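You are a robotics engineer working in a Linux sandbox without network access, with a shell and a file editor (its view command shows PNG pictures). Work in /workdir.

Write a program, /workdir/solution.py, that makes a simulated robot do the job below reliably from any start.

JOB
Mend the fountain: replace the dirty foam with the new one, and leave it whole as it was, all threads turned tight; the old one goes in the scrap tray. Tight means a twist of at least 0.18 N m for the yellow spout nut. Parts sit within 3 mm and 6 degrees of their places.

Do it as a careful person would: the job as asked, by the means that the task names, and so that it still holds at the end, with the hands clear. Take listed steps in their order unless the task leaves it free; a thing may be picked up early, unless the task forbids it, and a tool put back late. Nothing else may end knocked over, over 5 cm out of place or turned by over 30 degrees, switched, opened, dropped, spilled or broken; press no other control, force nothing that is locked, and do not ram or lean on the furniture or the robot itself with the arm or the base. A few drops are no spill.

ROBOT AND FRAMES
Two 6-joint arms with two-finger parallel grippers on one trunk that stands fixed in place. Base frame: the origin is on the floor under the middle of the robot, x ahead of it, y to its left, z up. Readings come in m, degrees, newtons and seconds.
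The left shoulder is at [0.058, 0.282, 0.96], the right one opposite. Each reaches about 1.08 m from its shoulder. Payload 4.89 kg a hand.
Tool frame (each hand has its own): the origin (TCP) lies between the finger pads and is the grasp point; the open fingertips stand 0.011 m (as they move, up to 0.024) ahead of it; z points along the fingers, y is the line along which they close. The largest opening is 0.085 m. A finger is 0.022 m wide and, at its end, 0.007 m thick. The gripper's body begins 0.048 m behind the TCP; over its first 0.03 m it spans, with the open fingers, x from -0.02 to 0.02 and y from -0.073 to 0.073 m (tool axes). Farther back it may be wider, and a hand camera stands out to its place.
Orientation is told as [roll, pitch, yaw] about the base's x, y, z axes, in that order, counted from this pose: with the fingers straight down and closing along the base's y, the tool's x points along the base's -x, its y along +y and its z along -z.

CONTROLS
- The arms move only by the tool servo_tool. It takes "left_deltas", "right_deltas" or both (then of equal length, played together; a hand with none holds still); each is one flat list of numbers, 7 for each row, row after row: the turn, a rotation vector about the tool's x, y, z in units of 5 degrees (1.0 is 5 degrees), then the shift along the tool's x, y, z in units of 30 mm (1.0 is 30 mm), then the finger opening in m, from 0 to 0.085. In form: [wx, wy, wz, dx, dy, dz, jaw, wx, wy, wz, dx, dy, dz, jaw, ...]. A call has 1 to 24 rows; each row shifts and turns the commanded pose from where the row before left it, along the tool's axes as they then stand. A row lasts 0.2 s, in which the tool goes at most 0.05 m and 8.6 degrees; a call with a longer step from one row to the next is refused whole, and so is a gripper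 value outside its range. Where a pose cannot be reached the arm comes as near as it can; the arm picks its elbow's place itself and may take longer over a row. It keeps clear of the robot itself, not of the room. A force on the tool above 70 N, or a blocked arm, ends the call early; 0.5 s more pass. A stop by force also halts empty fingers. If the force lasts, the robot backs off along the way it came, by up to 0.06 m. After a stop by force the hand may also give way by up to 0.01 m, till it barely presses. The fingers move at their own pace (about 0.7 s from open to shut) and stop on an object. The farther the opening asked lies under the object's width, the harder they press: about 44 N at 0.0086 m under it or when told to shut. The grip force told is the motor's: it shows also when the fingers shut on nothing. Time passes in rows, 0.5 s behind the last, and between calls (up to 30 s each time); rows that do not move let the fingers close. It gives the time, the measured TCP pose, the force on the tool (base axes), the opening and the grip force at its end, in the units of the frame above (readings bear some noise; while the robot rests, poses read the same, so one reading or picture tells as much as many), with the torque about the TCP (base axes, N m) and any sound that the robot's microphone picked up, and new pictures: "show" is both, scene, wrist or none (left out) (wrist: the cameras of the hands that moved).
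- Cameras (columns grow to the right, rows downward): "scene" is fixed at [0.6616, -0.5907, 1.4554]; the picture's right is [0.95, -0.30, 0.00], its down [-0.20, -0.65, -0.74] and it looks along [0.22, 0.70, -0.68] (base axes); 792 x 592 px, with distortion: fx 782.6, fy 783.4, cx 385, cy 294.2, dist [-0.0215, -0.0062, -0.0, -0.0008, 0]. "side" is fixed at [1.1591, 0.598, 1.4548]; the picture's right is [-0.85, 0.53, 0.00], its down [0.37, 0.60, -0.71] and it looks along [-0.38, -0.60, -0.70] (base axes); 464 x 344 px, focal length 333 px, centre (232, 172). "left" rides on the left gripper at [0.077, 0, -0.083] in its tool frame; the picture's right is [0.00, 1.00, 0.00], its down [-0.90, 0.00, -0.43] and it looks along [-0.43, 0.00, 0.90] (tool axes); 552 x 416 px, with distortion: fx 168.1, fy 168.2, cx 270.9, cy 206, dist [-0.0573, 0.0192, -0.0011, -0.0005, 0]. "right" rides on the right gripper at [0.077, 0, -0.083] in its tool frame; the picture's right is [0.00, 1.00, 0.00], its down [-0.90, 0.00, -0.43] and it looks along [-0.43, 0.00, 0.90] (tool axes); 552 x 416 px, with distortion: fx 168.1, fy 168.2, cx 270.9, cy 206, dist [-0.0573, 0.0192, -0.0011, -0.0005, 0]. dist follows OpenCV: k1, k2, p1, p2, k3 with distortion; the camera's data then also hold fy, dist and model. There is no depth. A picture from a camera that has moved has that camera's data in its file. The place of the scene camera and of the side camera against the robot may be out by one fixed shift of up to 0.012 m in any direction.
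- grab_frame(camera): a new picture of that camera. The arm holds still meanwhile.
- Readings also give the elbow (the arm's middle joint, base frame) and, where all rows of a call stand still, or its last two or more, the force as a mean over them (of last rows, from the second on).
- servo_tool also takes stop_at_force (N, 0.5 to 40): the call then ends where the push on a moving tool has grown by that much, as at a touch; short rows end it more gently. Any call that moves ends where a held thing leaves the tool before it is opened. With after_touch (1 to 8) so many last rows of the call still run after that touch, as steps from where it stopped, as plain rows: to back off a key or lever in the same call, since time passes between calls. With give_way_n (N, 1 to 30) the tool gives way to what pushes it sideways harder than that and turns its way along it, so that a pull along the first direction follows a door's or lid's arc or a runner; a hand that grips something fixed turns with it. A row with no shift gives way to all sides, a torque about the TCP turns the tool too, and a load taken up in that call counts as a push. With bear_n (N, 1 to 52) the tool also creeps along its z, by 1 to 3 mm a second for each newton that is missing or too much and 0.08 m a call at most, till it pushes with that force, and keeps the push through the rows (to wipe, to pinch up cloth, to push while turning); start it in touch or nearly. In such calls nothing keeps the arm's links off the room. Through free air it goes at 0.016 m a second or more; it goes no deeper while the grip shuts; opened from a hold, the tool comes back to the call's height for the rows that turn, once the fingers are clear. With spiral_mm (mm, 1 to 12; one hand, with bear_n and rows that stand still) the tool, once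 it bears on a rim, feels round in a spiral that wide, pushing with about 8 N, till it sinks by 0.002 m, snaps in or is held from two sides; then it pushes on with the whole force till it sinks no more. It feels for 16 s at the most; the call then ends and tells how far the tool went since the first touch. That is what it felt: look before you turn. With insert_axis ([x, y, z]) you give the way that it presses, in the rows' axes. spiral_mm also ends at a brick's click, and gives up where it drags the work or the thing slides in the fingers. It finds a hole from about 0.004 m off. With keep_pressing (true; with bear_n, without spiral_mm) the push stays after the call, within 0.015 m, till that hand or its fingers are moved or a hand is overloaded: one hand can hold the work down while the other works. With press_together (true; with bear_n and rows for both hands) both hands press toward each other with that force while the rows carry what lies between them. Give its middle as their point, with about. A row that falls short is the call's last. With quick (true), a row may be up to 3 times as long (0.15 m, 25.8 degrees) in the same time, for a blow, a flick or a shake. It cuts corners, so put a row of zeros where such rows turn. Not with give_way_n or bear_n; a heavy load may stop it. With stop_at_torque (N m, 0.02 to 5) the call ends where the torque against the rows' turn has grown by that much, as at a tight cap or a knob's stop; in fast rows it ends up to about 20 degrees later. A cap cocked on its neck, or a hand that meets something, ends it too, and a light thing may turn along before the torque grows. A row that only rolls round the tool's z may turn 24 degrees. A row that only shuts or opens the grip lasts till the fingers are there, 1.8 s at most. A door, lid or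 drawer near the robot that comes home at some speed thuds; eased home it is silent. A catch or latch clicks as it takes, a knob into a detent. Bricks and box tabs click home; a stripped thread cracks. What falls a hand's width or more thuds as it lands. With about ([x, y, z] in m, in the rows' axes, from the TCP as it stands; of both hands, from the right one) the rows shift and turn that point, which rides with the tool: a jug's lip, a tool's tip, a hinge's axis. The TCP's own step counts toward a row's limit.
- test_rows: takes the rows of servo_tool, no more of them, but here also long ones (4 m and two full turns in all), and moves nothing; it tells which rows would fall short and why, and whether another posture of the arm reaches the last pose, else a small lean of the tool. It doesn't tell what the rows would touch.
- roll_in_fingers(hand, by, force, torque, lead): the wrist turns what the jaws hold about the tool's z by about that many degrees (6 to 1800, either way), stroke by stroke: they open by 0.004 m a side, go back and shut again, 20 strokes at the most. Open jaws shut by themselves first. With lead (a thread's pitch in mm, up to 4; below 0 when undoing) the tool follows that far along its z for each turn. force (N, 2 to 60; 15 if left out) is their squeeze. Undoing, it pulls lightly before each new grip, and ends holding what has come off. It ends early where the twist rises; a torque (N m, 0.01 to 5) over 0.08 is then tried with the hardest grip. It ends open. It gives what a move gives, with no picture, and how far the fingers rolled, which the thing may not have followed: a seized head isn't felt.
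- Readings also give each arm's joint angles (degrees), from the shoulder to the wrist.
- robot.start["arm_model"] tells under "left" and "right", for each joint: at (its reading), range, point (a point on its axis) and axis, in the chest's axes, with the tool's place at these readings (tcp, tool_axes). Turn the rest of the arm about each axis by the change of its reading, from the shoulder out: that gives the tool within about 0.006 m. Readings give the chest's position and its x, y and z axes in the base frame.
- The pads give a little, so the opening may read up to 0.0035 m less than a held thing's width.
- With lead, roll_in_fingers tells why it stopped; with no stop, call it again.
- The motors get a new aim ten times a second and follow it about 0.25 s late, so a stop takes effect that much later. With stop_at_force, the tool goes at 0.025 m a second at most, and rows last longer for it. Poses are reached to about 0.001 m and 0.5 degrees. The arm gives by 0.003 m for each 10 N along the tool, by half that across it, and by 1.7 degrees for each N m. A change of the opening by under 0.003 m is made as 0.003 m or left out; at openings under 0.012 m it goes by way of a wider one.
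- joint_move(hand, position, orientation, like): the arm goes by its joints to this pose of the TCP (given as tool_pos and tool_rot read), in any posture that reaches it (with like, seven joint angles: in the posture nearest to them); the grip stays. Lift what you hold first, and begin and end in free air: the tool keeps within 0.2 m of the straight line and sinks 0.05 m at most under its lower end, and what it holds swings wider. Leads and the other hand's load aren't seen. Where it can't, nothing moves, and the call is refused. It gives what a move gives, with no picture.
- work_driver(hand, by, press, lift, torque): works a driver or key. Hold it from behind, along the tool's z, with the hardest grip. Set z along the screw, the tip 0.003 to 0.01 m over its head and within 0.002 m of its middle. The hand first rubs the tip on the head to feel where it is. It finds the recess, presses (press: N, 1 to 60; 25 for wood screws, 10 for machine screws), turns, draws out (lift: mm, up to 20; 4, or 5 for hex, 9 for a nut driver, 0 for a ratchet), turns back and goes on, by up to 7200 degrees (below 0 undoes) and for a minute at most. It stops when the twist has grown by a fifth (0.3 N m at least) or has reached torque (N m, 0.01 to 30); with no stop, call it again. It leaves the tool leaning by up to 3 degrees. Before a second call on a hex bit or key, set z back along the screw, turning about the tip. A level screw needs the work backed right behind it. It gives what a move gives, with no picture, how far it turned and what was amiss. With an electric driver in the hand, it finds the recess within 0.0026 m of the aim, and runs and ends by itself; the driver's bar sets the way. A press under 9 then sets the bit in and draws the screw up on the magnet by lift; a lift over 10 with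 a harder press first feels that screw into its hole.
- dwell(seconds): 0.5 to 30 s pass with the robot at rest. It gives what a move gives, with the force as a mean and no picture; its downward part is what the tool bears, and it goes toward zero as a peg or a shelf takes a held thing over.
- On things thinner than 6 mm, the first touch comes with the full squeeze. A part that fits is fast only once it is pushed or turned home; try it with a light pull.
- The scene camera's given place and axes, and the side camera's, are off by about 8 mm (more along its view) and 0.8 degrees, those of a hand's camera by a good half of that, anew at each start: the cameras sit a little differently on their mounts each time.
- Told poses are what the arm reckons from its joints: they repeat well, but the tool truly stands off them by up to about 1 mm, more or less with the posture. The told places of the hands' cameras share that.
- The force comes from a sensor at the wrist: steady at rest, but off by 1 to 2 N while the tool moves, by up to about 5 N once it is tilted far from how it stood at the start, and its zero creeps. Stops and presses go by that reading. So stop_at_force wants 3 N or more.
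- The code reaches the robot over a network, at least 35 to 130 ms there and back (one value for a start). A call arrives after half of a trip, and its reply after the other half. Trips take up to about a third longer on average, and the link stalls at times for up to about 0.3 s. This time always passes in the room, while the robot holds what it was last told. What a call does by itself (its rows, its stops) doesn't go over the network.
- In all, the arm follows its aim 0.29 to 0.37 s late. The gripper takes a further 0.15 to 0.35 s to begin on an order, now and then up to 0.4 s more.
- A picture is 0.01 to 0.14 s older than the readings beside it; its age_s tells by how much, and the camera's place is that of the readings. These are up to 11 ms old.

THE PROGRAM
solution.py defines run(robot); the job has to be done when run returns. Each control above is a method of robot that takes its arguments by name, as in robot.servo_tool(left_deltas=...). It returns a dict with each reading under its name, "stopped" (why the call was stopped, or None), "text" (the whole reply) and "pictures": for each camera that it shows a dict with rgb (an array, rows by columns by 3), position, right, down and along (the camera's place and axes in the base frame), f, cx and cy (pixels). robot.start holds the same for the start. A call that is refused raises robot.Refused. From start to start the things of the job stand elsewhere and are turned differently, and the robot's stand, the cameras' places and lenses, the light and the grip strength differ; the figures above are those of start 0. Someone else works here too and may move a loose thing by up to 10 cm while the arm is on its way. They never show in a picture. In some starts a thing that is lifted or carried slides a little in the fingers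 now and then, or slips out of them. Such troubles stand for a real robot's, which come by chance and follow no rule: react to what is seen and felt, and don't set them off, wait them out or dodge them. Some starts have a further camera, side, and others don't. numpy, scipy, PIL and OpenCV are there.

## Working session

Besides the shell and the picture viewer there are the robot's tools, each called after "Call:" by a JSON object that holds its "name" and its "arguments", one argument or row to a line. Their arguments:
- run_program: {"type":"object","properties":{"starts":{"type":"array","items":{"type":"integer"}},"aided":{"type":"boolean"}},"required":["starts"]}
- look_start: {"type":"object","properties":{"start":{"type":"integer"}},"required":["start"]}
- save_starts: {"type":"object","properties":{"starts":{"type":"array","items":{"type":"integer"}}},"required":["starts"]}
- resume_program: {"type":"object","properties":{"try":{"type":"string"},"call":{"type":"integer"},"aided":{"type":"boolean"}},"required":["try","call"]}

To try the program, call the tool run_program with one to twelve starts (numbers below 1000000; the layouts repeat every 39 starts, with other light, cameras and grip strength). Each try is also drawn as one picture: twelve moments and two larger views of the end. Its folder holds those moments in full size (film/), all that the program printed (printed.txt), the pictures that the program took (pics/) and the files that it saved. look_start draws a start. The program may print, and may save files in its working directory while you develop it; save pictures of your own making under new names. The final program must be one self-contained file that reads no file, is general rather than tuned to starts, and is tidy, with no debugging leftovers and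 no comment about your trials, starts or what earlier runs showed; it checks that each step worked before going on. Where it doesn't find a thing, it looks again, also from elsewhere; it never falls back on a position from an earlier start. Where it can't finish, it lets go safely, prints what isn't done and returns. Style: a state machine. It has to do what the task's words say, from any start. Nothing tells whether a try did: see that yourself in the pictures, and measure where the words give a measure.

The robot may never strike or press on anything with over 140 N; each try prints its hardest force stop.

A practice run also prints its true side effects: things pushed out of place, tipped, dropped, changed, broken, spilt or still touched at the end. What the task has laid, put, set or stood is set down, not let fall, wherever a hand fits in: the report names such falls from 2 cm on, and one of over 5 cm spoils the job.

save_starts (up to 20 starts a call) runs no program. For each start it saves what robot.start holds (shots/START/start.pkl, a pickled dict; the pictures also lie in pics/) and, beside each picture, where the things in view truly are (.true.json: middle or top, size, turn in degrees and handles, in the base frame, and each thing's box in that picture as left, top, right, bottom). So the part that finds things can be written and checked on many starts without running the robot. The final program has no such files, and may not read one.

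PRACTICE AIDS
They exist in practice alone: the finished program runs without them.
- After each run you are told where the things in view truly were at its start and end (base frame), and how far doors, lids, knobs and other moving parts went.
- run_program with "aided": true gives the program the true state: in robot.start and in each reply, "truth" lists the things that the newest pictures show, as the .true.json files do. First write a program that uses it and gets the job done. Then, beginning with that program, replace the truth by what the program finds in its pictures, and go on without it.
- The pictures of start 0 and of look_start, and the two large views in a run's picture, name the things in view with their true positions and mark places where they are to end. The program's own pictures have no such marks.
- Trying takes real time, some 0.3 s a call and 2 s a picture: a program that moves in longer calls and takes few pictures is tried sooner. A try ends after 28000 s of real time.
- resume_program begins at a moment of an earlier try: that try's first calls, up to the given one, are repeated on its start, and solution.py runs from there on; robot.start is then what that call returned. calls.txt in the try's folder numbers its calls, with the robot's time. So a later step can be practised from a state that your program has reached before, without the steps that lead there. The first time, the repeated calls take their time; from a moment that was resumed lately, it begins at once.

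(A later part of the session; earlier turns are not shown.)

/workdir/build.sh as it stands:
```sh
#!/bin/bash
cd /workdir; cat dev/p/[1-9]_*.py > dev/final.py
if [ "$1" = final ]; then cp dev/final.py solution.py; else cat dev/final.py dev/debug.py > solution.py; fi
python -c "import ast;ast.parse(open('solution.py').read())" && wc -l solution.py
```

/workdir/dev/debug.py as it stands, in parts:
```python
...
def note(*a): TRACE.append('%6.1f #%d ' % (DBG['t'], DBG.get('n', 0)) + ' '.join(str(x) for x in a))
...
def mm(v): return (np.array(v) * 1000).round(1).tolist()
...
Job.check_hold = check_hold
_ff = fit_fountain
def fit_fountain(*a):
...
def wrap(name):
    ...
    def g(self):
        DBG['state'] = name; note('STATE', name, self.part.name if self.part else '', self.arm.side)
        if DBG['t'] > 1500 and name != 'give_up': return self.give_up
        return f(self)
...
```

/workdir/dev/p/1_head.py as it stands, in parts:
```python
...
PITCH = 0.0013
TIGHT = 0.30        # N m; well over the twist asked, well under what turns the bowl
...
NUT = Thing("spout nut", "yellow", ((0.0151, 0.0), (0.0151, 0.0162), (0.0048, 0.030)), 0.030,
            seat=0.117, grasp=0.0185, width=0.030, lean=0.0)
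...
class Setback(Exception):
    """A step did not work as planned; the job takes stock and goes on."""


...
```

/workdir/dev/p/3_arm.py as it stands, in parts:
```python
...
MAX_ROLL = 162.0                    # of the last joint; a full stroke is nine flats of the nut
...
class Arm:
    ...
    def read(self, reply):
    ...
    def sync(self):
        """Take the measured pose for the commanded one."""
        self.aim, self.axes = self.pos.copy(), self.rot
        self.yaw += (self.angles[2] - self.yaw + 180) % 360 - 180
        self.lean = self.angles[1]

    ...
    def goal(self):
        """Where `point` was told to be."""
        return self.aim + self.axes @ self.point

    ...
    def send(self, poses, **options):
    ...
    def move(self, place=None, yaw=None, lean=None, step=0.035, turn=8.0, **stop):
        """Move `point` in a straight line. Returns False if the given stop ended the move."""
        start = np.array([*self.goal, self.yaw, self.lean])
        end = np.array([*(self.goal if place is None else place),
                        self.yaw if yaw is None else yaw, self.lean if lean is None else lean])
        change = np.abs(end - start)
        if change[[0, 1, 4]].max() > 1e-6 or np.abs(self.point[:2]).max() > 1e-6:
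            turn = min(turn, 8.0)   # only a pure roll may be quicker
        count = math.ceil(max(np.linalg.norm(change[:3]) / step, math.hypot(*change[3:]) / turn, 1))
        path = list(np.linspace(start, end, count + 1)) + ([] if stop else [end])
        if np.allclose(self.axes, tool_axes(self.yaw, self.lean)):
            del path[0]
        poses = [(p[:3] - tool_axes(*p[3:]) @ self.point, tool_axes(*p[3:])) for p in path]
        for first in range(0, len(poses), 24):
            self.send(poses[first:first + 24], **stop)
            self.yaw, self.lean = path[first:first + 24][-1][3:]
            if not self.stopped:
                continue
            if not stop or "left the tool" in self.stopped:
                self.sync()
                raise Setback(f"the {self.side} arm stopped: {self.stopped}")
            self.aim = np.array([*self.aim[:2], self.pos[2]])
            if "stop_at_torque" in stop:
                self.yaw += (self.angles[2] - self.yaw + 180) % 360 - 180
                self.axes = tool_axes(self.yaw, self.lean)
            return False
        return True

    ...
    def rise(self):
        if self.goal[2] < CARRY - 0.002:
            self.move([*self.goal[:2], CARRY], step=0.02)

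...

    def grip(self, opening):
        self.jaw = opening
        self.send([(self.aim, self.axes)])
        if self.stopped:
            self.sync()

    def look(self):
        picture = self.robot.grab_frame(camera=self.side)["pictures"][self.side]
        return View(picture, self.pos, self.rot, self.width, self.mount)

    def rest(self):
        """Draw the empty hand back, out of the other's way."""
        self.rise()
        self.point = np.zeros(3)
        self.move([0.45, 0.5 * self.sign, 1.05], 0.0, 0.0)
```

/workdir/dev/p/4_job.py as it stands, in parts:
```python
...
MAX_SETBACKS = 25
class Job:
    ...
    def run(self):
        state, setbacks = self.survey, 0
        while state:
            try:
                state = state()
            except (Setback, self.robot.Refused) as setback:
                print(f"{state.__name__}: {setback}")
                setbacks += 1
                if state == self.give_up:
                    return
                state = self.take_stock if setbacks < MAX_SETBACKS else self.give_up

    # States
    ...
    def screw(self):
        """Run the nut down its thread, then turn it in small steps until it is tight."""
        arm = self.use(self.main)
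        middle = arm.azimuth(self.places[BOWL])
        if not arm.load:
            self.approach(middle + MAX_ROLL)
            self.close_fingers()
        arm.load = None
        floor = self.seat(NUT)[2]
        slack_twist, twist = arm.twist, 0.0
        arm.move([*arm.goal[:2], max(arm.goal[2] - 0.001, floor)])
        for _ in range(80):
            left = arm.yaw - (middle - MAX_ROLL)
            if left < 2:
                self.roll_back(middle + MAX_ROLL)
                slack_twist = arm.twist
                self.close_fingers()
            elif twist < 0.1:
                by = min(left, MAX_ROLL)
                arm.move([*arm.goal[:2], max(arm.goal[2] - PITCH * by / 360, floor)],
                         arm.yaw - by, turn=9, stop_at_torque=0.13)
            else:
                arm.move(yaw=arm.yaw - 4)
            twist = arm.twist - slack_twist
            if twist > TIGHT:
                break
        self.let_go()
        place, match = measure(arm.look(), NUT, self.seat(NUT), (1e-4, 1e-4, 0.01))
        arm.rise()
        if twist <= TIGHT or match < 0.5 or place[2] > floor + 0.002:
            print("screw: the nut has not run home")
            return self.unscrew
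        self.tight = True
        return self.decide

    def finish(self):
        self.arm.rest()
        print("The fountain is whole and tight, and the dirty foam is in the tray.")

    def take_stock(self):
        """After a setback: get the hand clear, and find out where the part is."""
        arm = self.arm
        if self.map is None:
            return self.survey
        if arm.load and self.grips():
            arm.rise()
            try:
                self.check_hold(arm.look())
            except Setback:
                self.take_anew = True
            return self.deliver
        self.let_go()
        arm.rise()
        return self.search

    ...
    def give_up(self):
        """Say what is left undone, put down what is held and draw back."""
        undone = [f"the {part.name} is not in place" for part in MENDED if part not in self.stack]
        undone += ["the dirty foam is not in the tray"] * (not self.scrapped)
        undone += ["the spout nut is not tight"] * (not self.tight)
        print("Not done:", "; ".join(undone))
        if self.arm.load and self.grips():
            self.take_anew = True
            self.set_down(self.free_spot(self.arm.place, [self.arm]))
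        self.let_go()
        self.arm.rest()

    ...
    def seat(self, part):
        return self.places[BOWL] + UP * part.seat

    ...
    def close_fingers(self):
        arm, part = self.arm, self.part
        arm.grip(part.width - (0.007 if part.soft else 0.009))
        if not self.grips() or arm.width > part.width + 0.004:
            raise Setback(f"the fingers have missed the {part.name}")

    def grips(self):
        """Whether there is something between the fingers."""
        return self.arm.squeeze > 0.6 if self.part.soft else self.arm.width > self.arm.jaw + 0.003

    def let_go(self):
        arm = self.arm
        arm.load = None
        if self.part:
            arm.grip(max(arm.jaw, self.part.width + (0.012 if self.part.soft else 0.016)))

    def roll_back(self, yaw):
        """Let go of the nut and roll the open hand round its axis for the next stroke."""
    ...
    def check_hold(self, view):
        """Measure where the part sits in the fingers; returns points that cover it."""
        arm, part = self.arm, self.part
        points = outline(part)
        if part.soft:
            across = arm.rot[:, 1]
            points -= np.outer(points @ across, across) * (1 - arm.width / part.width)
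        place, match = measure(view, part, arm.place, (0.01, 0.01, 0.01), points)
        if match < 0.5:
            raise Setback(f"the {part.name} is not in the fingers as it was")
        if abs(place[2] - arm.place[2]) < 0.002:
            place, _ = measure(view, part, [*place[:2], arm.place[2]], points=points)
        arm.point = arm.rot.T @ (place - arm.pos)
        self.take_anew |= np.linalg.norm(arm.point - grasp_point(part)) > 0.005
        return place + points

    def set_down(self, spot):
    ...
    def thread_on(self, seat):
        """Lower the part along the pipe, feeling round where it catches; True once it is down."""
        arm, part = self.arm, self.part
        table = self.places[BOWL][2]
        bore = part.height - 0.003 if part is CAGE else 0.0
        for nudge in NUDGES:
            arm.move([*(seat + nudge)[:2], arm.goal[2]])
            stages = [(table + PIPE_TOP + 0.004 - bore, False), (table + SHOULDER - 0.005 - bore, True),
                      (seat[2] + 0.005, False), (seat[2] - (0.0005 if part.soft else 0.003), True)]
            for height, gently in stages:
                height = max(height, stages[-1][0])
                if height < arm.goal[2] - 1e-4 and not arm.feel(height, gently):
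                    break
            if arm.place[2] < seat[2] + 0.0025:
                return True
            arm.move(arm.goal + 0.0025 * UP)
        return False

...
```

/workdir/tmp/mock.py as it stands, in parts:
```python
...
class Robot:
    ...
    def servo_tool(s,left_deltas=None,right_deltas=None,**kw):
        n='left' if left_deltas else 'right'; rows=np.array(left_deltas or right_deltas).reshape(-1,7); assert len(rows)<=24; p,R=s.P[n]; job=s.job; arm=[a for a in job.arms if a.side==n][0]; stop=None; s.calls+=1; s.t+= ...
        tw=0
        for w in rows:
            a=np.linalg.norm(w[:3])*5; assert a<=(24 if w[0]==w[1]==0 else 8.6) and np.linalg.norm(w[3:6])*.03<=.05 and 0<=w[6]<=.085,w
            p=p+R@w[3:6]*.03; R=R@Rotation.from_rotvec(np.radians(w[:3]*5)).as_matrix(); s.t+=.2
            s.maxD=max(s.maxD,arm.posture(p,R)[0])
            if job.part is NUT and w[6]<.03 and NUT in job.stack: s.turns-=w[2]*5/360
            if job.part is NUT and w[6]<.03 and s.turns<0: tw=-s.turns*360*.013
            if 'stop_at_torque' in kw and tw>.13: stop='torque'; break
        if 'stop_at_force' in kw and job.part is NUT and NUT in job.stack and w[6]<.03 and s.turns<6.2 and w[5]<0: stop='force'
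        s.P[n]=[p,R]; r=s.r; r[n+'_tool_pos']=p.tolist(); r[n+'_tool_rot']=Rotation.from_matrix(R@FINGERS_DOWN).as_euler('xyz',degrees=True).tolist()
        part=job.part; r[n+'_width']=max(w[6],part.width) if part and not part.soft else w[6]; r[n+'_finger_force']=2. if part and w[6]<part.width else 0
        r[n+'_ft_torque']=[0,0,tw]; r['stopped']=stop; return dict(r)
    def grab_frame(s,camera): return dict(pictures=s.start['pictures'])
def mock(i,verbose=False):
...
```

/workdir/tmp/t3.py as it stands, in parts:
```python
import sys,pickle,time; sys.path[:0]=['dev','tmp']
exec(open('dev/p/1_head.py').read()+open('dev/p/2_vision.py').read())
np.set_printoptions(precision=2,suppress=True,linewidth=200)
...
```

```bash
cd /workdir && python - <<'EOF'
def sub(p, a, b):
    s=open(p).read(); assert s.count(a)==1, (p, a, s.count(a)); open(p,'w').write(s.replace(a,b))
A='dev/p/3_arm.py'; J='dev/p/4_job.py'; H='dev/p/1_head.py'
sub(A,'''            if not stop or "left the tool" in self.stopped:
''','''            if not stop or ("left the tool" in self.stopped and not self.holds(self.load)):
''')
sub(A,'''    def grip(self, opening):
        self.jaw = opening
        self.send([(self.aim, self.axes)])
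        if self.stopped:
            self.sync()
''','''    def grip(self, opening):
        """Set the fingers, and wait until they are there or press on something."""
        self.jaw = opening
        for _ in range(4):
            self.send([(self.aim, self.axes)])
            if self.stopped:
                self.sync()
            elif abs(self.width - opening) < 0.0025 or self.squeeze > 15:
                break

    def holds(self, part):
        """Whether something like that part is between the fingers."""
        if part is None:
            return False
        return self.squeeze > 0.4 if part.soft else self.width > self.jaw + 0.003
''')
sub(J,'''        arm.grip(part.width - (0.007 if part.soft else 0.009))
        if not self.grips() or arm.width > part.width + 0.004:
            raise Setback(f"the fingers have missed the {part.name}")

    def grips(self):
        """Whether there is something between the fingers."""
        return self.arm.squeeze > 0.6 if self.part.soft else self.arm.width > self.arm.jaw + 0.003
''','''        if part.soft:
            # Squeezed any narrower, the foam's bore would clamp the pipe.
            for opening in (0.0375, 0.0385, 0.0395):
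                arm.grip(part.width + 0.002)
                arm.grip(opening)
                if arm.width > 0.0365:
                    break
        else:
            arm.grip(part.width - 0.009)
        if not arm.holds(part) or arm.width > part.width + 0.004:
            raise Setback(f"the fingers have missed the {part.name}")
''')
s=open(J).read()
s=s.replace("if arm.load and self.grips():","if arm.holds(arm.load):").replace("if self.arm.load and self.grips():","if self.arm.holds(self.arm.load):")
a=s.index("        floor = self.seat(NUT)[2]\n"); b=s.index("    def finish(self):")
s=s[:a]+'''        floor = self.seat(NUT)[2]
        slack, twist, steps = 0.0, 0.0, 0
        arm.move([*arm.goal[:2], max(arm.goal[2] - 0.001, floor)])
        for _ in range(60):
            left = arm.yaw - (middle - MAX_ROLL)
            if left < 2:
                self.roll_back(middle + MAX_ROLL)
                slack = arm.twist
                self.close_fingers()
            elif twist < 0.1:
                by = min(left, MAX_ROLL)
                arm.move([*arm.goal[:2], max(arm.goal[2] - PITCH * by / 360, floor)],
                         arm.yaw - by, turn=9, stop_at_torque=0.13)
            else:
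                arm.move(yaw=arm.yaw - 2.5)
                steps += 1
            twist = slack - arm.twist
            if twist > TIGHT or steps > 12:
                break
        self.let_go()
        place, match = measure(arm.look(), NUT, self.seat(NUT), (1e-4, 1e-4, 0.01))
        arm.rise()
        if twist < 0.8 * TIGHT or match < 0.5 or place[2] > floor + 0.002:
            raise Setback("the nut has not run home", then=self.unscrew)
        self.tight = True
        return self.decide

'''+s[b:]
open(J,'w').write(s)
sub(J,'''                state = self.take_stock if setbacks < MAX_SETBACKS else self.give_up
''','''                state = getattr(setback, "then", None) or self.take_stock
                if setbacks >= MAX_SETBACKS:
                    state = self.give_up
''')
sub(H,'''    """A step did not work as planned; the job takes stock and goes on."""
''','''    """A step did not work as planned; the job goes on in the state `then`, or takes stock."""

    def __init__(self, text, then=None):
        super().__init__(text)
        self.then = then
''')
sub(J,"if abs(place[2] - arm.place[2]) < 0.002:","if abs(place[2] - arm.place[2]) < 0.0035:")
sub(J,"seat[2] - (0.0005 if part.soft else 0.003)","seat[2] - (0.001 if part.soft else 0.003)")
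D='dev/debug.py'
sub(D,"DBG['t'] > 1500","DBG['t'] > 1150")
sub(D,"_ff = fit_fountain","""_measure = measure
def measure(view, thing, place, spread=(0.01, 0.01, 1e-5), points=None):
    r = _measure(view, thing, place, spread, points)
    if spread[2] == 0.01: note('  measure', thing.name, 'moved', mm(r[0] - place), 'match %.2f' % r[1])
    return r
_ff = fit_fountain""")
sub('tmp/mock.py',"r[n+'_ft_torque']=[0,0,tw]","r[n+'_ft_torque']=[0,0,-tw]")
EOF
grep -n "grips" dev/p/*.py; ./build.sh; cd tmp && python mock.py 0 3 11
```

```text
1113 solution.py
0 t541 304 D0.748 cpu1.7 l:spou(0.71 0.26) l:dish(0.76 0.36) l:cart(0.82 0.23) l:cage(0.91 0.30) l:dirt(0.76 -0.16) r:dirt(0.92 -0.16) The fountain is whole and tight, and the
3 t527 291 D0.791 cpu1.5 r:spou(0.73 -0.16) r:dish(0.73 -0.34) r:cart(0.71 0.09) r:cage(0.82 0.15) r:dirt(0.92 -0.26) The fountain is whole and tight, and the
11 t504 288 D0.800 cpu1.5 l:spou(0.88 0.42) l:dish(0.77 0.47) l:cart(0.92 0.51) l:cage(0.77 0.32) l:dirt(0.86 0.03) The fountain is whole and tight, and the
```

Call:
{"name": "run_program", "arguments": {
  "starts": [1,2,5,6,7,8,10,12,13,14,15,16],
  "aided": true
}}

```text
start 1: the program ran to its end; ended at 583 s after 321 calls; force stops 0; side effects: none; picture: runs/016_start1/film.png
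truly, at the start (base frame, m): dog fountain bowl middle [0.867, 0.287, 0.806], turned -136.0 degrees; new foam middle [0.707, -0.005, 0.754], turned -157.0 degrees; white strainer cage middle [0.867, 0.287, 0.787], turned -136.0 degrees; black carbon cartridge middle [0.867, 0.287, 0.816], turned -136.0 degrees; cream drinking dish middle [0.867, 0.287, 0.842], turned -136.0 degrees; yellow spout nut middle [0.867, 0.287, 0.872], turned -136.0 degrees; dirty foam middle [0.867, 0.287, 0.784], turned -136.0 degrees; scrap tray top [0.813, 0.061, 0.744], turned -1.0 degrees; scrap tray middle [0.813, 0.061, 0.75], turned -1.0 degrees
truly, at the end (base frame, m): dog fountain bowl middle [0.867, 0.287, 0.806], turned -136.0 degrees; new foam middle [0.867, 0.287, 0.784], turned -133.0 degrees; white strainer cage middle [0.867, 0.288, 0.787], turned -135.0 degrees; black carbon cartridge middle [0.867, 0.288, 0.816], turned -134.0 degrees; cream drinking dish middle [0.867, 0.287, 0.842], turned -134.0 degrees; yellow spout nut middle [0.867, 0.287, 0.872], turned -42.0 degrees; dirty foam middle [0.813, 0.064, 0.758], turned -149.0 degrees; scrap tray top [0.813, 0.061, 0.744], turned -1.0 degrees
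583 The fountain is whole and tight, and the dirty foam is in the tray.

start 2: the program ran to its end; ended at 636 s after 364 calls; force stops 0; side effects: none; picture: runs/016_start2/film.png
truly, at the start (base frame, m): dog fountain bowl middle [0.853, 0.164, 0.806], turned -89.0 degrees; new foam middle [0.822, -0.038, 0.754], turned 33.0 degrees; white strainer cage middle [0.853, 0.164, 0.787], turned -89.0 degrees; black carbon cartridge middle [0.853, 0.164, 0.816], turned -89.0 degrees; cream drinking dish middle [0.853, 0.164, 0.842], turned -89.0 degrees; yellow spout nut middle [0.853, 0.164, 0.872], turned -89.0 degrees; dirty foam middle [0.853, 0.164, 0.784], turned -89.0 degrees; scrap tray top [0.965, -0.11, 0.744], turned -90.0 degrees
truly, at the end (base frame, m): dog fountain bowl middle [0.853, 0.164, 0.806], turned -89.0 degrees; new foam middle [0.852, 0.164, 0.784], turned 39.0 degrees; white strainer cage middle [0.853, 0.165, 0.787], turned -89.0 degrees; black carbon cartridge middle [0.853, 0.164, 0.816], turned -90.0 degrees; cream drinking dish middle [0.853, 0.165, 0.842], turned -89.0 degrees; yellow spout nut middle [0.853, 0.164, 0.872], turned -10.0 degrees; dirty foam middle [0.966, -0.112, 0.758], turned -108.0 degrees; scrap tray top [0.965, -0.11, 0.744], turned -90.0 degrees
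636 The fountain is whole and tight, and the dirty foam is in the tray.

start 5: the program ran to its end; ended at 563 s after 311 calls; force stops 0; side effects: none; picture: runs/016_start5/film.png
truly, at the start (base frame, m): dog fountain bowl middle [0.887, 0.234, 0.806], turned -88.0 degrees; new foam middle [0.85, 0.011, 0.754], turned 49.0 degrees; white strainer cage middle [0.887, 0.234, 0.787], turned -88.0 degrees; black carbon cartridge middle [0.887, 0.234, 0.816], turned -88.0 degrees; cream drinking dish middle [0.887, 0.234, 0.842], turned -88.0 degrees; yellow spout nut middle [0.887, 0.234, 0.872], turned -88.0 degrees; dirty foam middle [0.887, 0.234, 0.784], turned -88.0 degrees; scrap tray top [0.915, -0.11, 0.744], turned -90.0 degrees
truly, at the end (base frame, m): dog fountain bowl middle [0.887, 0.234, 0.806], turned -88.0 degrees; new foam middle [0.887, 0.235, 0.784], turned 64.0 degrees; white strainer cage middle [0.887, 0.235, 0.787], turned -89.0 degrees; black carbon cartridge middle [0.887, 0.234, 0.816], turned -88.0 degrees; cream drinking dish middle [0.887, 0.235, 0.842], turned -88.0 degrees; yellow spout nut middle [0.887, 0.234, 0.872], turned -1.0 degrees; dirty foam middle [0.914, -0.11, 0.758], turned -110.0 degrees; scrap tray top [0.915, -0.11, 0.744], turned -90.0 degrees
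563 The fountain is whole and tight, and the dirty foam is in the tray.

start 6: the program ran to its end; ended at 625 s after 357 calls; force stops 0; side effects: none; picture: runs/016_start6/film.png
truly, at the start (base frame, m): dog fountain bowl middle [0.839, 0.239, 0.806], turned -78.0 degrees; new foam middle [0.821, -0.001, 0.754], turned 126.0 degrees; white strainer cage middle [0.839, 0.239, 0.787], turned -78.0 degrees; black carbon cartridge middle [0.839, 0.239, 0.816], turned -78.0 degrees; cream drinking dish middle [0.839, 0.239, 0.842], turned -78.0 degrees; yellow spout nut middle [0.839, 0.239, 0.872], turned -78.0 degrees; dirty foam middle [0.839, 0.239, 0.784], turned -78.0 degrees; scrap tray top [0.915, -0.16, 0.744], turned -90.0 degrees; scrap tray middle [0.915, -0.16, 0.75], turned -90.0 degrees
truly, at the end (base frame, m): dog fountain bowl middle [0.839, 0.239, 0.806], turned -81.0 degrees; new foam middle [0.839, 0.239, 0.784], turned 142.0 degrees; white strainer cage middle [0.838, 0.239, 0.787], turned -81.0 degrees; black carbon cartridge middle [0.839, 0.24, 0.816], turned -99.0 degrees; cream drinking dish middle [0.839, 0.239, 0.842], turned -81.0 degrees; yellow spout nut middle [0.839, 0.239, 0.872], turned 1.0 degrees; dirty foam middle [0.917, -0.158, 0.758], turned -103.0 degrees; scrap tray top [0.915, -0.16, 0.744], turned -90.0 degrees
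397 pick: the cartridge has been moved
626 The fountain is whole and tight, and the dirty foam is in the tray.

start 7: the program ran to its end; ended at 630 s after 347 calls; force stops 0; side effects: none; picture: runs/016_start7/film.png
truly, at the start (base frame, m): dog fountain bowl middle [0.901, 0.127, 0.806], turned -77.0 degrees; new foam middle [0.786, -0.028, 0.754], turned -132.0 degrees; white strainer cage middle [0.901, 0.127, 0.787], turned -77.0 degrees; black carbon cartridge middle [0.901, 0.127, 0.816], turned -77.0 degrees; cream drinking dish middle [0.901, 0.127, 0.842], turned -77.0 degrees; yellow spout nut middle [0.901, 0.127, 0.872], turned -77.0 degrees; dirty foam middle [0.901, 0.127, 0.784], turned -77.0 degrees; scrap tray top [0.965, -0.11, 0.744], turned -90.0 degrees
truly, at the end (base frame, m): dog fountain bowl middle [0.901, 0.127, 0.806], turned -77.0 degrees; new foam middle [0.901, 0.128, 0.784], turned -108.0 degrees; white strainer cage middle [0.902, 0.128, 0.787], turned -73.0 degrees; black carbon cartridge middle [0.902, 0.128, 0.816], turned -76.0 degrees; cream drinking dish middle [0.902, 0.128, 0.842], turned -77.0 degrees; yellow spout nut middle [0.901, 0.127, 0.872], turned 15.0 degrees; dirty foam middle [0.966, -0.108, 0.758], turned -87.0 degrees; scrap tray top [0.965, -0.11, 0.744], turned -90.0 degrees
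364 pick: the cage has been moved
630 The fountain is whole and tight, and the dirty foam is in the tray.

start 8: the program ran to its end; ended at 630 s after 346 calls; force stops 0; side effects: none; picture: runs/016_start8/film.png
truly, at the start (base frame, m): dog fountain bowl middle [0.815, 0.207, 0.806], turned -117.0 degrees; new foam middle [0.758, 0.016, 0.754], turned 111.0 degrees; white strainer cage middle [0.815, 0.207, 0.787], turned -117.0 degrees; black carbon cartridge middle [0.815, 0.207, 0.816], turned -117.0 degrees; cream drinking dish middle [0.815, 0.207, 0.842], turned -117.0 degrees; yellow spout nut middle [0.815, 0.207, 0.872], turned -117.0 degrees; dirty foam middle [0.815, 0.207, 0.784], turned -117.0 degrees; scrap tray top [0.915, -0.16, 0.744], turned -90.0 degrees
truly, at the end (base frame, m): dog fountain bowl middle [0.815, 0.207, 0.806], turned -117.0 degrees; new foam middle [0.815, 0.207, 0.784], turned 125.0 degrees; white strainer cage middle [0.816, 0.207, 0.787], turned -118.0 degrees; black carbon cartridge middle [0.815, 0.206, 0.816], turned -117.0 degrees; cream drinking dish middle [0.816, 0.207, 0.842], turned -118.0 degrees; yellow spout nut middle [0.815, 0.207, 0.872], turned -69.0 degrees; dirty foam middle [0.914, -0.158, 0.758], turned -145.0 degrees; scrap tray top [0.915, -0.16, 0.744], turned -90.0 degrees
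485 pick: the spout nut has been moved
630 The fountain is whole and tight, and the dirty foam is in the tray.

start 10: the program ran to its end; ended at 637 s after 361 calls; force stops 0; side effects: none; picture: runs/016_start10/film.png
truly, at the start (base frame, m): dog fountain bowl middle [0.786, 0.175, 0.806], turned -94.0 degrees; new foam middle [0.799, -0.043, 0.754], turned 41.0 degrees; white strainer cage middle [0.786, 0.175, 0.787], turned -94.0 degrees; black carbon cartridge middle [0.786, 0.175, 0.816], turned -94.0 degrees; cream drinking dish middle [0.786, 0.175, 0.842], turned -94.0 degrees; yellow spout nut middle [0.786, 0.175, 0.872], turned -94.0 degrees; dirty foam middle [0.786, 0.175, 0.784], turned -94.0 degrees; scrap tray top [0.915, -0.11, 0.744], turned -90.0 degrees; scrap tray middle [0.915, -0.11, 0.75], turned -90.0 degrees
truly, at the end (base frame, m): dog fountain bowl middle [0.786, 0.175, 0.806], turned -95.0 degrees; new foam middle [0.786, 0.175, 0.784], turned 55.0 degrees; white strainer cage middle [0.786, 0.175, 0.787], turned -96.0 degrees; black carbon cartridge middle [0.786, 0.175, 0.816], turned -95.0 degrees; cream drinking dish middle [0.786, 0.175, 0.842], turned -95.0 degrees; yellow spout nut middle [0.786, 0.175, 0.872], turned -5.0 degrees; dirty foam middle [0.917, -0.108, 0.758], turned -118.0 degrees; scrap tray top [0.915, -0.11, 0.744], turned -90.0 degrees
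255 lift: the dirty foam sticks on the pipe
488 pick: the spout nut has been moved
637 The fountain is whole and tight, and the dirty foam is in the tray.

start 12: the program ran to its end; ended at 647 s after 343 calls; force stops 0; side effects: none; picture: runs/016_start12/film.png
truly, at the start (base frame, m): dog fountain bowl middle [0.837, 0.245, 0.806], turned -75.0 degrees; new foam middle [0.772, -0.028, 0.754], turned -133.0 degrees; white strainer cage middle [0.837, 0.245, 0.787], turned -75.0 degrees; black carbon cartridge middle [0.837, 0.245, 0.816], turned -75.0 degrees; cream drinking dish middle [0.837, 0.245, 0.842], turned -75.0 degrees; yellow spout nut middle [0.837, 0.245, 0.872], turned -75.0 degrees; dirty foam middle [0.837, 0.245, 0.784], turned -75.0 degrees; scrap tray top [0.915, -0.16, 0.744], turned -90.0 degrees
truly, at the end (base frame, m): dog fountain bowl middle [0.837, 0.245, 0.806], turned -75.0 degrees; new foam middle [0.837, 0.245, 0.784], turned -110.0 degrees; white strainer cage middle [0.838, 0.245, 0.787], turned -73.0 degrees; black carbon cartridge middle [0.837, 0.245, 0.816], turned -72.0 degrees; cream drinking dish middle [0.838, 0.245, 0.842], turned -75.0 degrees; yellow spout nut middle [0.837, 0.245, 0.872], turned 18.0 degrees; dirty foam middle [0.915, -0.16, 0.758], turned -98.0 degrees; scrap tray top [0.915, -0.16, 0.744], turned -90.0 degrees
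646 The fountain is whole and tight, and the dirty foam is in the tray.

start 13: the program ran to its end; ended at 566 s after 320 calls; force stops 0; side effects: none; picture: runs/016_start13/film.png
truly, at the start (base frame, m): dog fountain bowl middle [0.812, 0.238, 0.806], turned -34.0 degrees; new foam middle [0.701, -0.047, 0.754], turned 127.0 degrees; white strainer cage middle [0.812, 0.238, 0.787], turned -34.0 degrees; black carbon cartridge middle [0.812, 0.238, 0.816], turned -34.0 degrees; cream drinking dish middle [0.812, 0.238, 0.842], turned -34.0 degrees; yellow spout nut middle [0.812, 0.238, 0.872], turned -34.0 degrees; dirty foam middle [0.812, 0.238, 0.784], turned -34.0 degrees; scrap tray top [0.811, 0.008, 0.744], turned 8.0 degrees; scrap tray middle [0.811, 0.008, 0.75], turned 8.0 degrees
truly, at the end (base frame, m): dog fountain bowl middle [0.811, 0.238, 0.806], turned -34.0 degrees; new foam middle [0.811, 0.238, 0.784], turned -148.0 degrees; white strainer cage middle [0.812, 0.238, 0.787], turned -32.0 degrees; black carbon cartridge middle [0.811, 0.238, 0.816], turned -32.0 degrees; cream drinking dish middle [0.812, 0.239, 0.842], turned -34.0 degrees; yellow spout nut middle [0.811, 0.238, 0.872], turned 61.0 degrees; dirty foam middle [0.812, 0.008, 0.758], turned -46.0 degrees; scrap tray top [0.811, 0.008, 0.744], turned 8.0 degrees
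566 The fountain is whole and tight, and the dirty foam is in the tray.

start 14: the program ran to its end; ended at 621 s after 343 calls; force stops 0; side effects: none; picture: runs/016_start14/film.png
truly, at the start (base frame, m): dog fountain bowl middle [0.876, 0.216, 0.806], turned -109.0 degrees; new foam middle [0.852, 0.03, 0.754], turned 35.0 degrees; white strainer cage middle [0.876, 0.216, 0.787], turned -109.0 degrees; black carbon cartridge middle [0.876, 0.216, 0.816], turned -109.0 degrees; cream drinking dish middle [0.876, 0.216, 0.842], turned -109.0 degrees; yellow spout nut middle [0.876, 0.216, 0.872], turned -109.0 degrees; dirty foam middle [0.876, 0.216, 0.784], turned -109.0 degrees; scrap tray top [0.965, -0.16, 0.744], turned -90.0 degrees; scrap tray middle [0.965, -0.16, 0.75], turned -90.0 degrees
truly, at the end (base frame, m): dog fountain bowl middle [0.876, 0.216, 0.806], turned -109.0 degrees; new foam middle [0.876, 0.217, 0.784], turned 43.0 degrees; white strainer cage middle [0.876, 0.217, 0.787], turned -102.0 degrees; black carbon cartridge middle [0.876, 0.217, 0.816], turned -109.0 degrees; cream drinking dish middle [0.876, 0.217, 0.842], turned -106.0 degrees; yellow spout nut middle [0.876, 0.216, 0.872], turned -19.0 degrees; dirty foam middle [0.964, -0.16, 0.758], turned -133.0 degrees; scrap tray top [0.965, -0.16, 0.744], turned -90.0 degrees
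621 The fountain is whole and tight, and the dirty foam is in the tray.

start 15: the program ran to its end; ended at 641 s after 350 calls; force stops 0; side effects: none; picture: runs/016_start15/film.png
truly, at the start (base frame, m): dog fountain bowl middle [0.825, 0.185, 0.806], turned -80.0 degrees; new foam middle [0.74, -0.021, 0.754], turned -143.0 degrees; white strainer cage middle [0.825, 0.185, 0.787], turned -80.0 degrees; black carbon cartridge middle [0.825, 0.185, 0.816], turned -80.0 degrees; cream drinking dish middle [0.825, 0.185, 0.842], turned -80.0 degrees; yellow spout nut middle [0.825, 0.185, 0.872], turned -80.0 degrees; dirty foam middle [0.825, 0.185, 0.784], turned -80.0 degrees; scrap tray top [0.915, -0.16, 0.744], turned -90.0 degrees
truly, at the end (base frame, m): dog fountain bowl middle [0.825, 0.185, 0.806], turned -80.0 degrees; new foam middle [0.825, 0.185, 0.784], turned -126.0 degrees; white strainer cage middle [0.826, 0.185, 0.787], turned -79.0 degrees; black carbon cartridge middle [0.825, 0.185, 0.816], turned -80.0 degrees; cream drinking dish middle [0.826, 0.185, 0.842], turned -80.0 degrees; yellow spout nut middle [0.825, 0.185, 0.872], turned 13.0 degrees; dirty foam middle [0.912, -0.159, 0.758], turned -101.0 degrees; scrap tray top [0.915, -0.16, 0.744], turned -90.0 degrees
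294 pick: the dirty foam has been moved
641 The fountain is whole and tight, and the dirty foam is in the tray.

start 16: the program ran to its end; ended at 673 s after 372 calls; force stops 0; side effects: none; picture: runs/016_start16/film.png
truly, at the start (base frame, m): dog fountain bowl middle [0.802, 0.289, 0.806], turned -57.0 degrees; new foam middle [0.737, 0.023, 0.754], turned -54.0 degrees; white strainer cage middle [0.802, 0.289, 0.787], turned -57.0 degrees; black carbon cartridge middle [0.802, 0.289, 0.816], turned -57.0 degrees; cream drinking dish middle [0.802, 0.289, 0.842], turned -57.0 degrees; yellow spout nut middle [0.802, 0.289, 0.872], turned -57.0 degrees; dirty foam middle [0.802, 0.289, 0.784], turned -57.0 degrees; scrap tray top [0.915, -0.16, 0.744], turned -90.0 degrees
truly, at the end (base frame, m): dog fountain bowl middle [0.802, 0.289, 0.806], turned -57.0 degrees; new foam middle [0.802, 0.29, 0.784], turned -25.0 degrees; white strainer cage middle [0.803, 0.289, 0.787], turned -61.0 degrees; black carbon cartridge middle [0.802, 0.289, 0.816], turned -58.0 degrees; cream drinking dish middle [0.803, 0.29, 0.842], turned -61.0 degrees; yellow spout nut middle [0.802, 0.289, 0.872], turned 74.0 degrees; dirty foam middle [0.917, -0.163, 0.758], turned -90.0 degrees; scrap tray top [0.915, -0.16, 0.744], turned -90.0 degrees
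673 The fountain is whole and tight, and the dirty foam is in the tray.
```

```bash
cd /workdir; for s in 1 2 5 6 7 8 10 12 13 14 15 16; do echo "== $s $(awk '/STATE screw/{p=1} p' runs/016_start$s/trace.txt | grep -E "Tz -0\.[1-9]|measure" | sed -E 's/.*yaw ([-0-9.]+).*Tz ([-0-9.]+).*/\1:\2/; s/.*moved//' | tr '\n' ' ')"; done;  awk '/STATE screw/{p=1} p' runs/016_start1/trace.txt | cut -c1-120 | head -48; awk '$1>245 && $1<275' runs/016_start10/trace.txt | cut -c1-150
```

```text
== 1 -62.5:-0.15 -75.6:-0.3 -78.3:-0.36  [0.1, 0.1, -0.1] match 0.99 
== 2 -64.5:-0.14 -73.4:-0.21 -82.5:-0.42  [-0.0, -0.1, 0.1] match 0.86 
== 5 -59.9:-0.16 -64.6:-0.18 -67.8:-0.24 -70.1:-0.26 -74.2:-0.33  [0.0, 0.0, -0.1] match 0.96 
== 6 -57.9:-0.18 -65.6:-0.27 -69.3:-0.15 -72.4:-0.53  [-0.1, -0.0, 0.1] match 0.92 
== 7 -76.3:-0.15 -86.2:-0.24 -92.6:-0.31  [0.0, 0.1, -1.2] match 0.81 
== 8 -61.3:-0.14 -71.6:-0.19 -102.0:-0.45  [0.2, -0.0, 0.0] match 0.96 
== 10 -60.6:-0.15 -65.4:-0.2 -73.5:-0.27 -78.2:-0.39  [0.0, 0.0, -0.2] match 0.98 
== 12 -61.3:-0.15 -88.3:-0.3 -90.6:-0.33  [0.1, -0.1, -0.5] match 0.99 
== 13 -64.1:-0.13 -72.3:-0.21 -78.1:-0.27 -83.5:-0.39  [0.1, -0.0, -0.5] match 1.00 
== 14 -62.7:-0.1 -81.4:-0.2 -88.0:-0.29 -91.0:-0.36  [0.1, 0.0, -0.2] match 0.92 
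== 15 -62.4:-0.15 -68.3:-0.19 -73.8:-0.18 -92.8:-0.27 -94.9:-0.33  [0.1, -0.1, 1.2] match 0.98 
== 16 -57.1:-0.16 -65.8:-0.26 -70.9:-0.35  [0.1, 0.1, 0.2] match 0.90 
 468.9 #279 STATE screw spout nut left
 470.1 #280   . l at [866.9, 287.2, 866.3] yaw 162.0 F [0.7, 0.0, 2.8] Tz -0.01 w 0.0299 32.9 
 475.0 #281   . l at [867.7, 287.3, 865.9] yaw 0.0 F [5.0, -0.2, 1.8] Tz 0.03 w 0.0297 39.6 
 479.9 #282   . l at [867.0, 286.9, 865.0] yaw -161.8 F [0.0, -0.5, 3.0] Tz 0.03 w 0.0297 39.0 
 481.3 #283   . l at [866.7, 287.1, 864.3] yaw -161.8 F [0.3, 0.2, 0.2] Tz -0.02 w 0.0465 0.1 
 482.4 #284   . l at [866.8, 288.1, 864.2] yaw -161.8 F [0.7, -0.2, 0.1] Tz 0.0 w 0.0465 0.1 
 486.4 #285   . l at [866.9, 287.8, 864.0] yaw 162.3 F [0.2, 0.1, 0.0] Tz -0.02 w 0.0465 0.1 
 487.9 #286   . l at [866.9, 287.4, 864.1] yaw 162.2 F [0.9, -0.1, 0.5] Tz -0.03 w 0.0297 33.2 
 492.2 #287   . l at [867.7, 287.3, 863.4] yaw 0.0 F [4.2, -1.7, 0.0] Tz 0.03 w 0.0297 32.3 
 496.6 #288   . l at [866.7, 286.9, 862.9] yaw -161.6 F [0.5, -0.6, 0.3] Tz 0.03 w 0.0297 32.9 
 497.9 #289   . l at [866.7, 286.9, 862.9] yaw -161.6 F [0.5, -0.3, 0.2] Tz -0.01 w 0.0467 0.1 
 501.9 #290   . l at [866.8, 287.4, 863.2] yaw 162.2 F [1.0, -0.2, 0.1] Tz -0.01 w 0.0467 0.0 
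 503.2 #291   . l at [866.7, 287.2, 863.3] yaw 162.1 F [0.8, -1.0, 0.4] Tz 0.0 w 0.0297 32.4 
 507.6 #292   . l at [867.6, 287.2, 862.8] yaw 0.3 F [4.2, -1.5, 0.1] Tz 0.0 w 0.0292 32.7 
 511.9 #293   . l at [866.8, 287.0, 861.9] yaw -161.8 F [0.0, -0.3, 0.5] Tz 0.03 w 0.0297 32.2 
 513.2 #294   . l at [866.8, 287.0, 861.8] yaw -161.8 F [0.7, 0.5, 0.5] Tz -0.01 w 0.0467 0.1 
 517.2 #295   . l at [866.7, 287.3, 861.5] yaw 162.4 F [0.3, 0.0, 0.0] Tz 0.0 w 0.0467 0.1 
 518.5 #296   . l at [866.7, 287.3, 861.5] yaw 162.3 F [0.4, 0.3, -0.1] Tz 0.01 w 0.0297 32.4 
 522.9 #297   . l at [867.8, 287.2, 861.0] yaw -0.2 F [4.7, -1.4, 0.5] Tz 0.02 w 0.0292 32.5 
 527.2 #298   . l at [866.3, 287.1, 860.1] yaw -161.7 F [0.7, -0.4, 0.0] Tz 0.04 w 0.0297 40.7 
 528.5 #299   . l at [866.2, 287.2, 860.1] yaw -161.7 F [0.9, -0.1, -0.3] Tz 0.02 w 0.0465 0.0 
 532.5 #300   . l at [866.6, 287.5, 860.5] yaw 162.1 F [0.4, -0.4, -0.7] Tz -0.01 w 0.0465 0.1 
 534.0 #301   . l at [866.6, 287.4, 860.6] yaw 162.0 F [0.6, 0.0, -0.4] Tz 0.0 w 0.0297 33.1 
 538.7 #302   . l at [867.3, 287.1, 860.1] yaw 0.1 F [0.6, 0.3, 0.2] Tz 0.01 w 0.0297 32.5 
 543.1 #303   . l at [866.8, 287.1, 859.3] yaw -161.7 F [0.2, -0.2, -0.2] Tz 0.04 w 0.0297 33.2 
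 544.4 #304   . l at [866.9, 287.1, 859.3] yaw -161.7 F [0.8, -0.2, -0.1] Tz 0.02 w 0.0467 0.1 
 548.4 #305   . l at [866.9, 287.5, 859.1] yaw 162.0 F [0.5, 0.1, -0.6] Tz 0.0 w 0.0467 0.1 
 549.9 #306   . l at [866.6, 287.3, 859.2] yaw 162.0 F [0.7, -0.3, 0.2] Tz 0.02 w 0.0297 32.0 
 554.2 #307   . l at [867.5, 287.4, 858.6] yaw 0.1 F [4.1, -2.0, -0.3] Tz 0.03 w 0.0297 32.4 
 558.6 #308   . l at [866.5, 287.1, 857.9] yaw -161.6 F [0.2, 0.6, -0.3] Tz 0.03 w 0.0297 32.2 
 559.9 #309   . l at [866.5, 287.1, 858.0] yaw -161.7 F [0.5, -0.1, -0.1] Tz 0.01 w 0.0455 0.1 
 563.8 #310   . l at [866.6, 287.4, 858.0] yaw 162.2 F [0.8, -0.1, -0.6] Tz -0.02 w 0.0455 0.1 
 565.4 #311   . l at [866.5, 287.3, 858.0] yaw 162.1 F [0.8, 0.1, -0.5] Tz -0.03 w 0.0297 32.1 
 569.7 #312   . l at [867.4, 287.3, 857.5] yaw 0.1 F [3.3, -0.7, -0.4] Tz 0.01 w 0.0297 40.9 
 572.0 #313   . l at [867.1, 286.9, 857.2] yaw -62.5 F [0.0, -0.2, 0.1] Tz -0.15 w 0.0297 40.5 stopped in row 9 (left ha
 573.2 #314   . l at [867.1, 287.0, 857.2] yaw -63.8 F [0.9, 0.3, -0.6] Tz 0.19 w 0.0297 40.4 
 574.4 #315   . l at [867.1, 286.9, 857.2] yaw -75.6 F [2.1, 0.3, 0.2] Tz -0.3 w 0.0297 40.1 stopped in row 3 (left hand
 575.5 #316   . l at [867.1, 286.8, 857.2] yaw -76.6 F [-0.8, -0.7, 1.0] Tz 0.28 w 0.0297 40.3 
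 576.4 #317   . l at [867.1, 286.8, 857.2] yaw -78.3 F [0.4, 0.7, 0.2] Tz -0.36 w 0.0297 39.8 stopped in row 2 (left han
 577.7 #318   . l at [867.0, 286.8, 857.2] yaw -77.5 F [0.6, 0.4, -0.4] Tz 0.01 w 0.0465 0.1 
 577.7 #319   look 51
 577.7 #319   measure spout nut moved [0.1, 0.1, -0.1] match 0.99
 579.2 #320   . l at [867.0, 286.8, 893.9] yaw -77.5 F [1.0, -0.3, -0.9] Tz -0.02 w 0.0465 0.1 
 579.2 #320 STATE finish spout nut left
 583.0 #321   . l at [447.0, 492.7, 1049.5] yaw 0.9 F [1.1, 0.0, -0.2] Tz 0.0 w 0.0465 0.0 
 583.0 #321 PRINT The fountain is whole and tight, and the dirty foam is in the tray.
 249.6 #134   . l at [786.6, 174.2, 775.1] yaw 146.2 F [1.6, 0.6, -0.9] Tz -0.12 w 0.0663 0.1 
 250.5 #135   . l at [786.4, 174.0, 770.0] yaw 146.2 F [1.4, 0.5, -1.0] Tz -0.09 w 0.0663 0.0 
 251.8 #136   . l at [786.4, 174.0, 769.9] yaw 146.2 F [1.0, 0.4, -1.0] Tz -0.05 w 0.0465 0.0 
 252.9 #137   . l at [786.5, 174.2, 770.3] yaw 146.2 F [1.6, 1.0, 0.1] Tz -0.06 w 0.038 1.6 
 252.9 #137 STATE lift dirty foam left
 254.6 #138   . l at [786.2, 174.6, 797.2] yaw 146.2 F [1.1, 0.3, -1.3] Tz -0.07 w 0.038 1.2 stopped in row 6 (left hand): the held thing left the too
 254.6 #138 PRINT lift: the dirty foam sticks on the pipe
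 254.6 #138 STATE take_stock dirty foam left
 256.5 #139   . l at [786.2, 174.1, 894.6] yaw 146.2 F [1.6, 0.6, -1.6] Tz -0.1 w 0.0383 1.0 
 256.5 #140   look 23
 256.5 #140   measure dirty foam moved [-0.9, -0.2, -2.1] match 1.00
 256.5 #140   hold dirty foam slide [-0.2, 1.0, -0.1] err [0.5, -0.7, 2.6] tilt 1
 256.5 #140 STATE scrap dirty foam left
 259.0 #141   . l at [842.8, -30.6, 893.8] yaw 130.6 F [1.1, 0.3, -0.6] Tz -0.07 w 0.0383 2.2 
 260.3 #142   . l at [843.4, -29.2, 894.2] yaw 130.4 F [0.4, 0.2, -0.6] Tz -0.06 w 0.0383 1.0 
 260.3 #143   look 24
 260.3 #143   measure dirty foam moved [0.6, 0.8, -2.2] match 1.00
 260.3 #143   hold dirty foam slide [-0.0, 0.0, -0.0] err [0.3, 0.3, 2.2] tilt 1
 260.3 #143   locate scrap tray [915.4, -109.6, 740.0] err [0.4, 0.4, 0.0] tilt None
 260.3 #143 STATE park dirty foam left
 262.5 #144   . l at [769.7, -179.5, 894.8] yaw 123.0 F [0.5, 0.2, -1.1] Tz -0.04 w 0.0383 1.6 
 263.8 #145   . l at [770.0, -179.8, 893.8] yaw 122.7 F [0.8, 0.1, -1.1] Tz -0.06 w 0.0383 1.7 
 263.8 #146   look 25
 263.8 #146   measure dirty foam moved [-0.5, 0.7, -2.6] match 1.00
 263.8 #146   hold dirty foam slide [-0.4, -0.0, -0.2] err [0.9, -0.5, 1.8] tilt 1
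 265.7 #147   . l at [770.2, -179.8, 780.3] yaw 122.7 F [0.7, -0.1, -0.2] Tz -0.02 w 0.038 1.5 
 267.8 #148   . l at [770.2, -179.7, 746.1] yaw 122.7 F [0.4, -0.1, -0.3] Tz 0.01 w 0.038 1.8 
 269.3 #149   . l at [770.4, -179.9, 740.1] yaw 122.8 F [0.7, -0.3, 1.6] Tz 0.02 w 0.0383 2.4 
 270.8 #150   . l at [770.5, -179.7, 738.7] yaw 122.8 F [0.5, 0.1, -0.5] Tz -0.03 w 0.0564 0.1 
 273.4 #151   . l at [770.4, -180.2, 893.9] yaw 122.8 F [0.4, -0.1, -1.3] Tz -0.01 w 0.0564 0.0 
 273.4 #152   look 26
 273.4 #152   locate dirty foam [770.4, -179.7, 740.3] err [0.4, 0.3, 0.3] tilt 0
 273.4 #152 STATE pick dirty foam left
```

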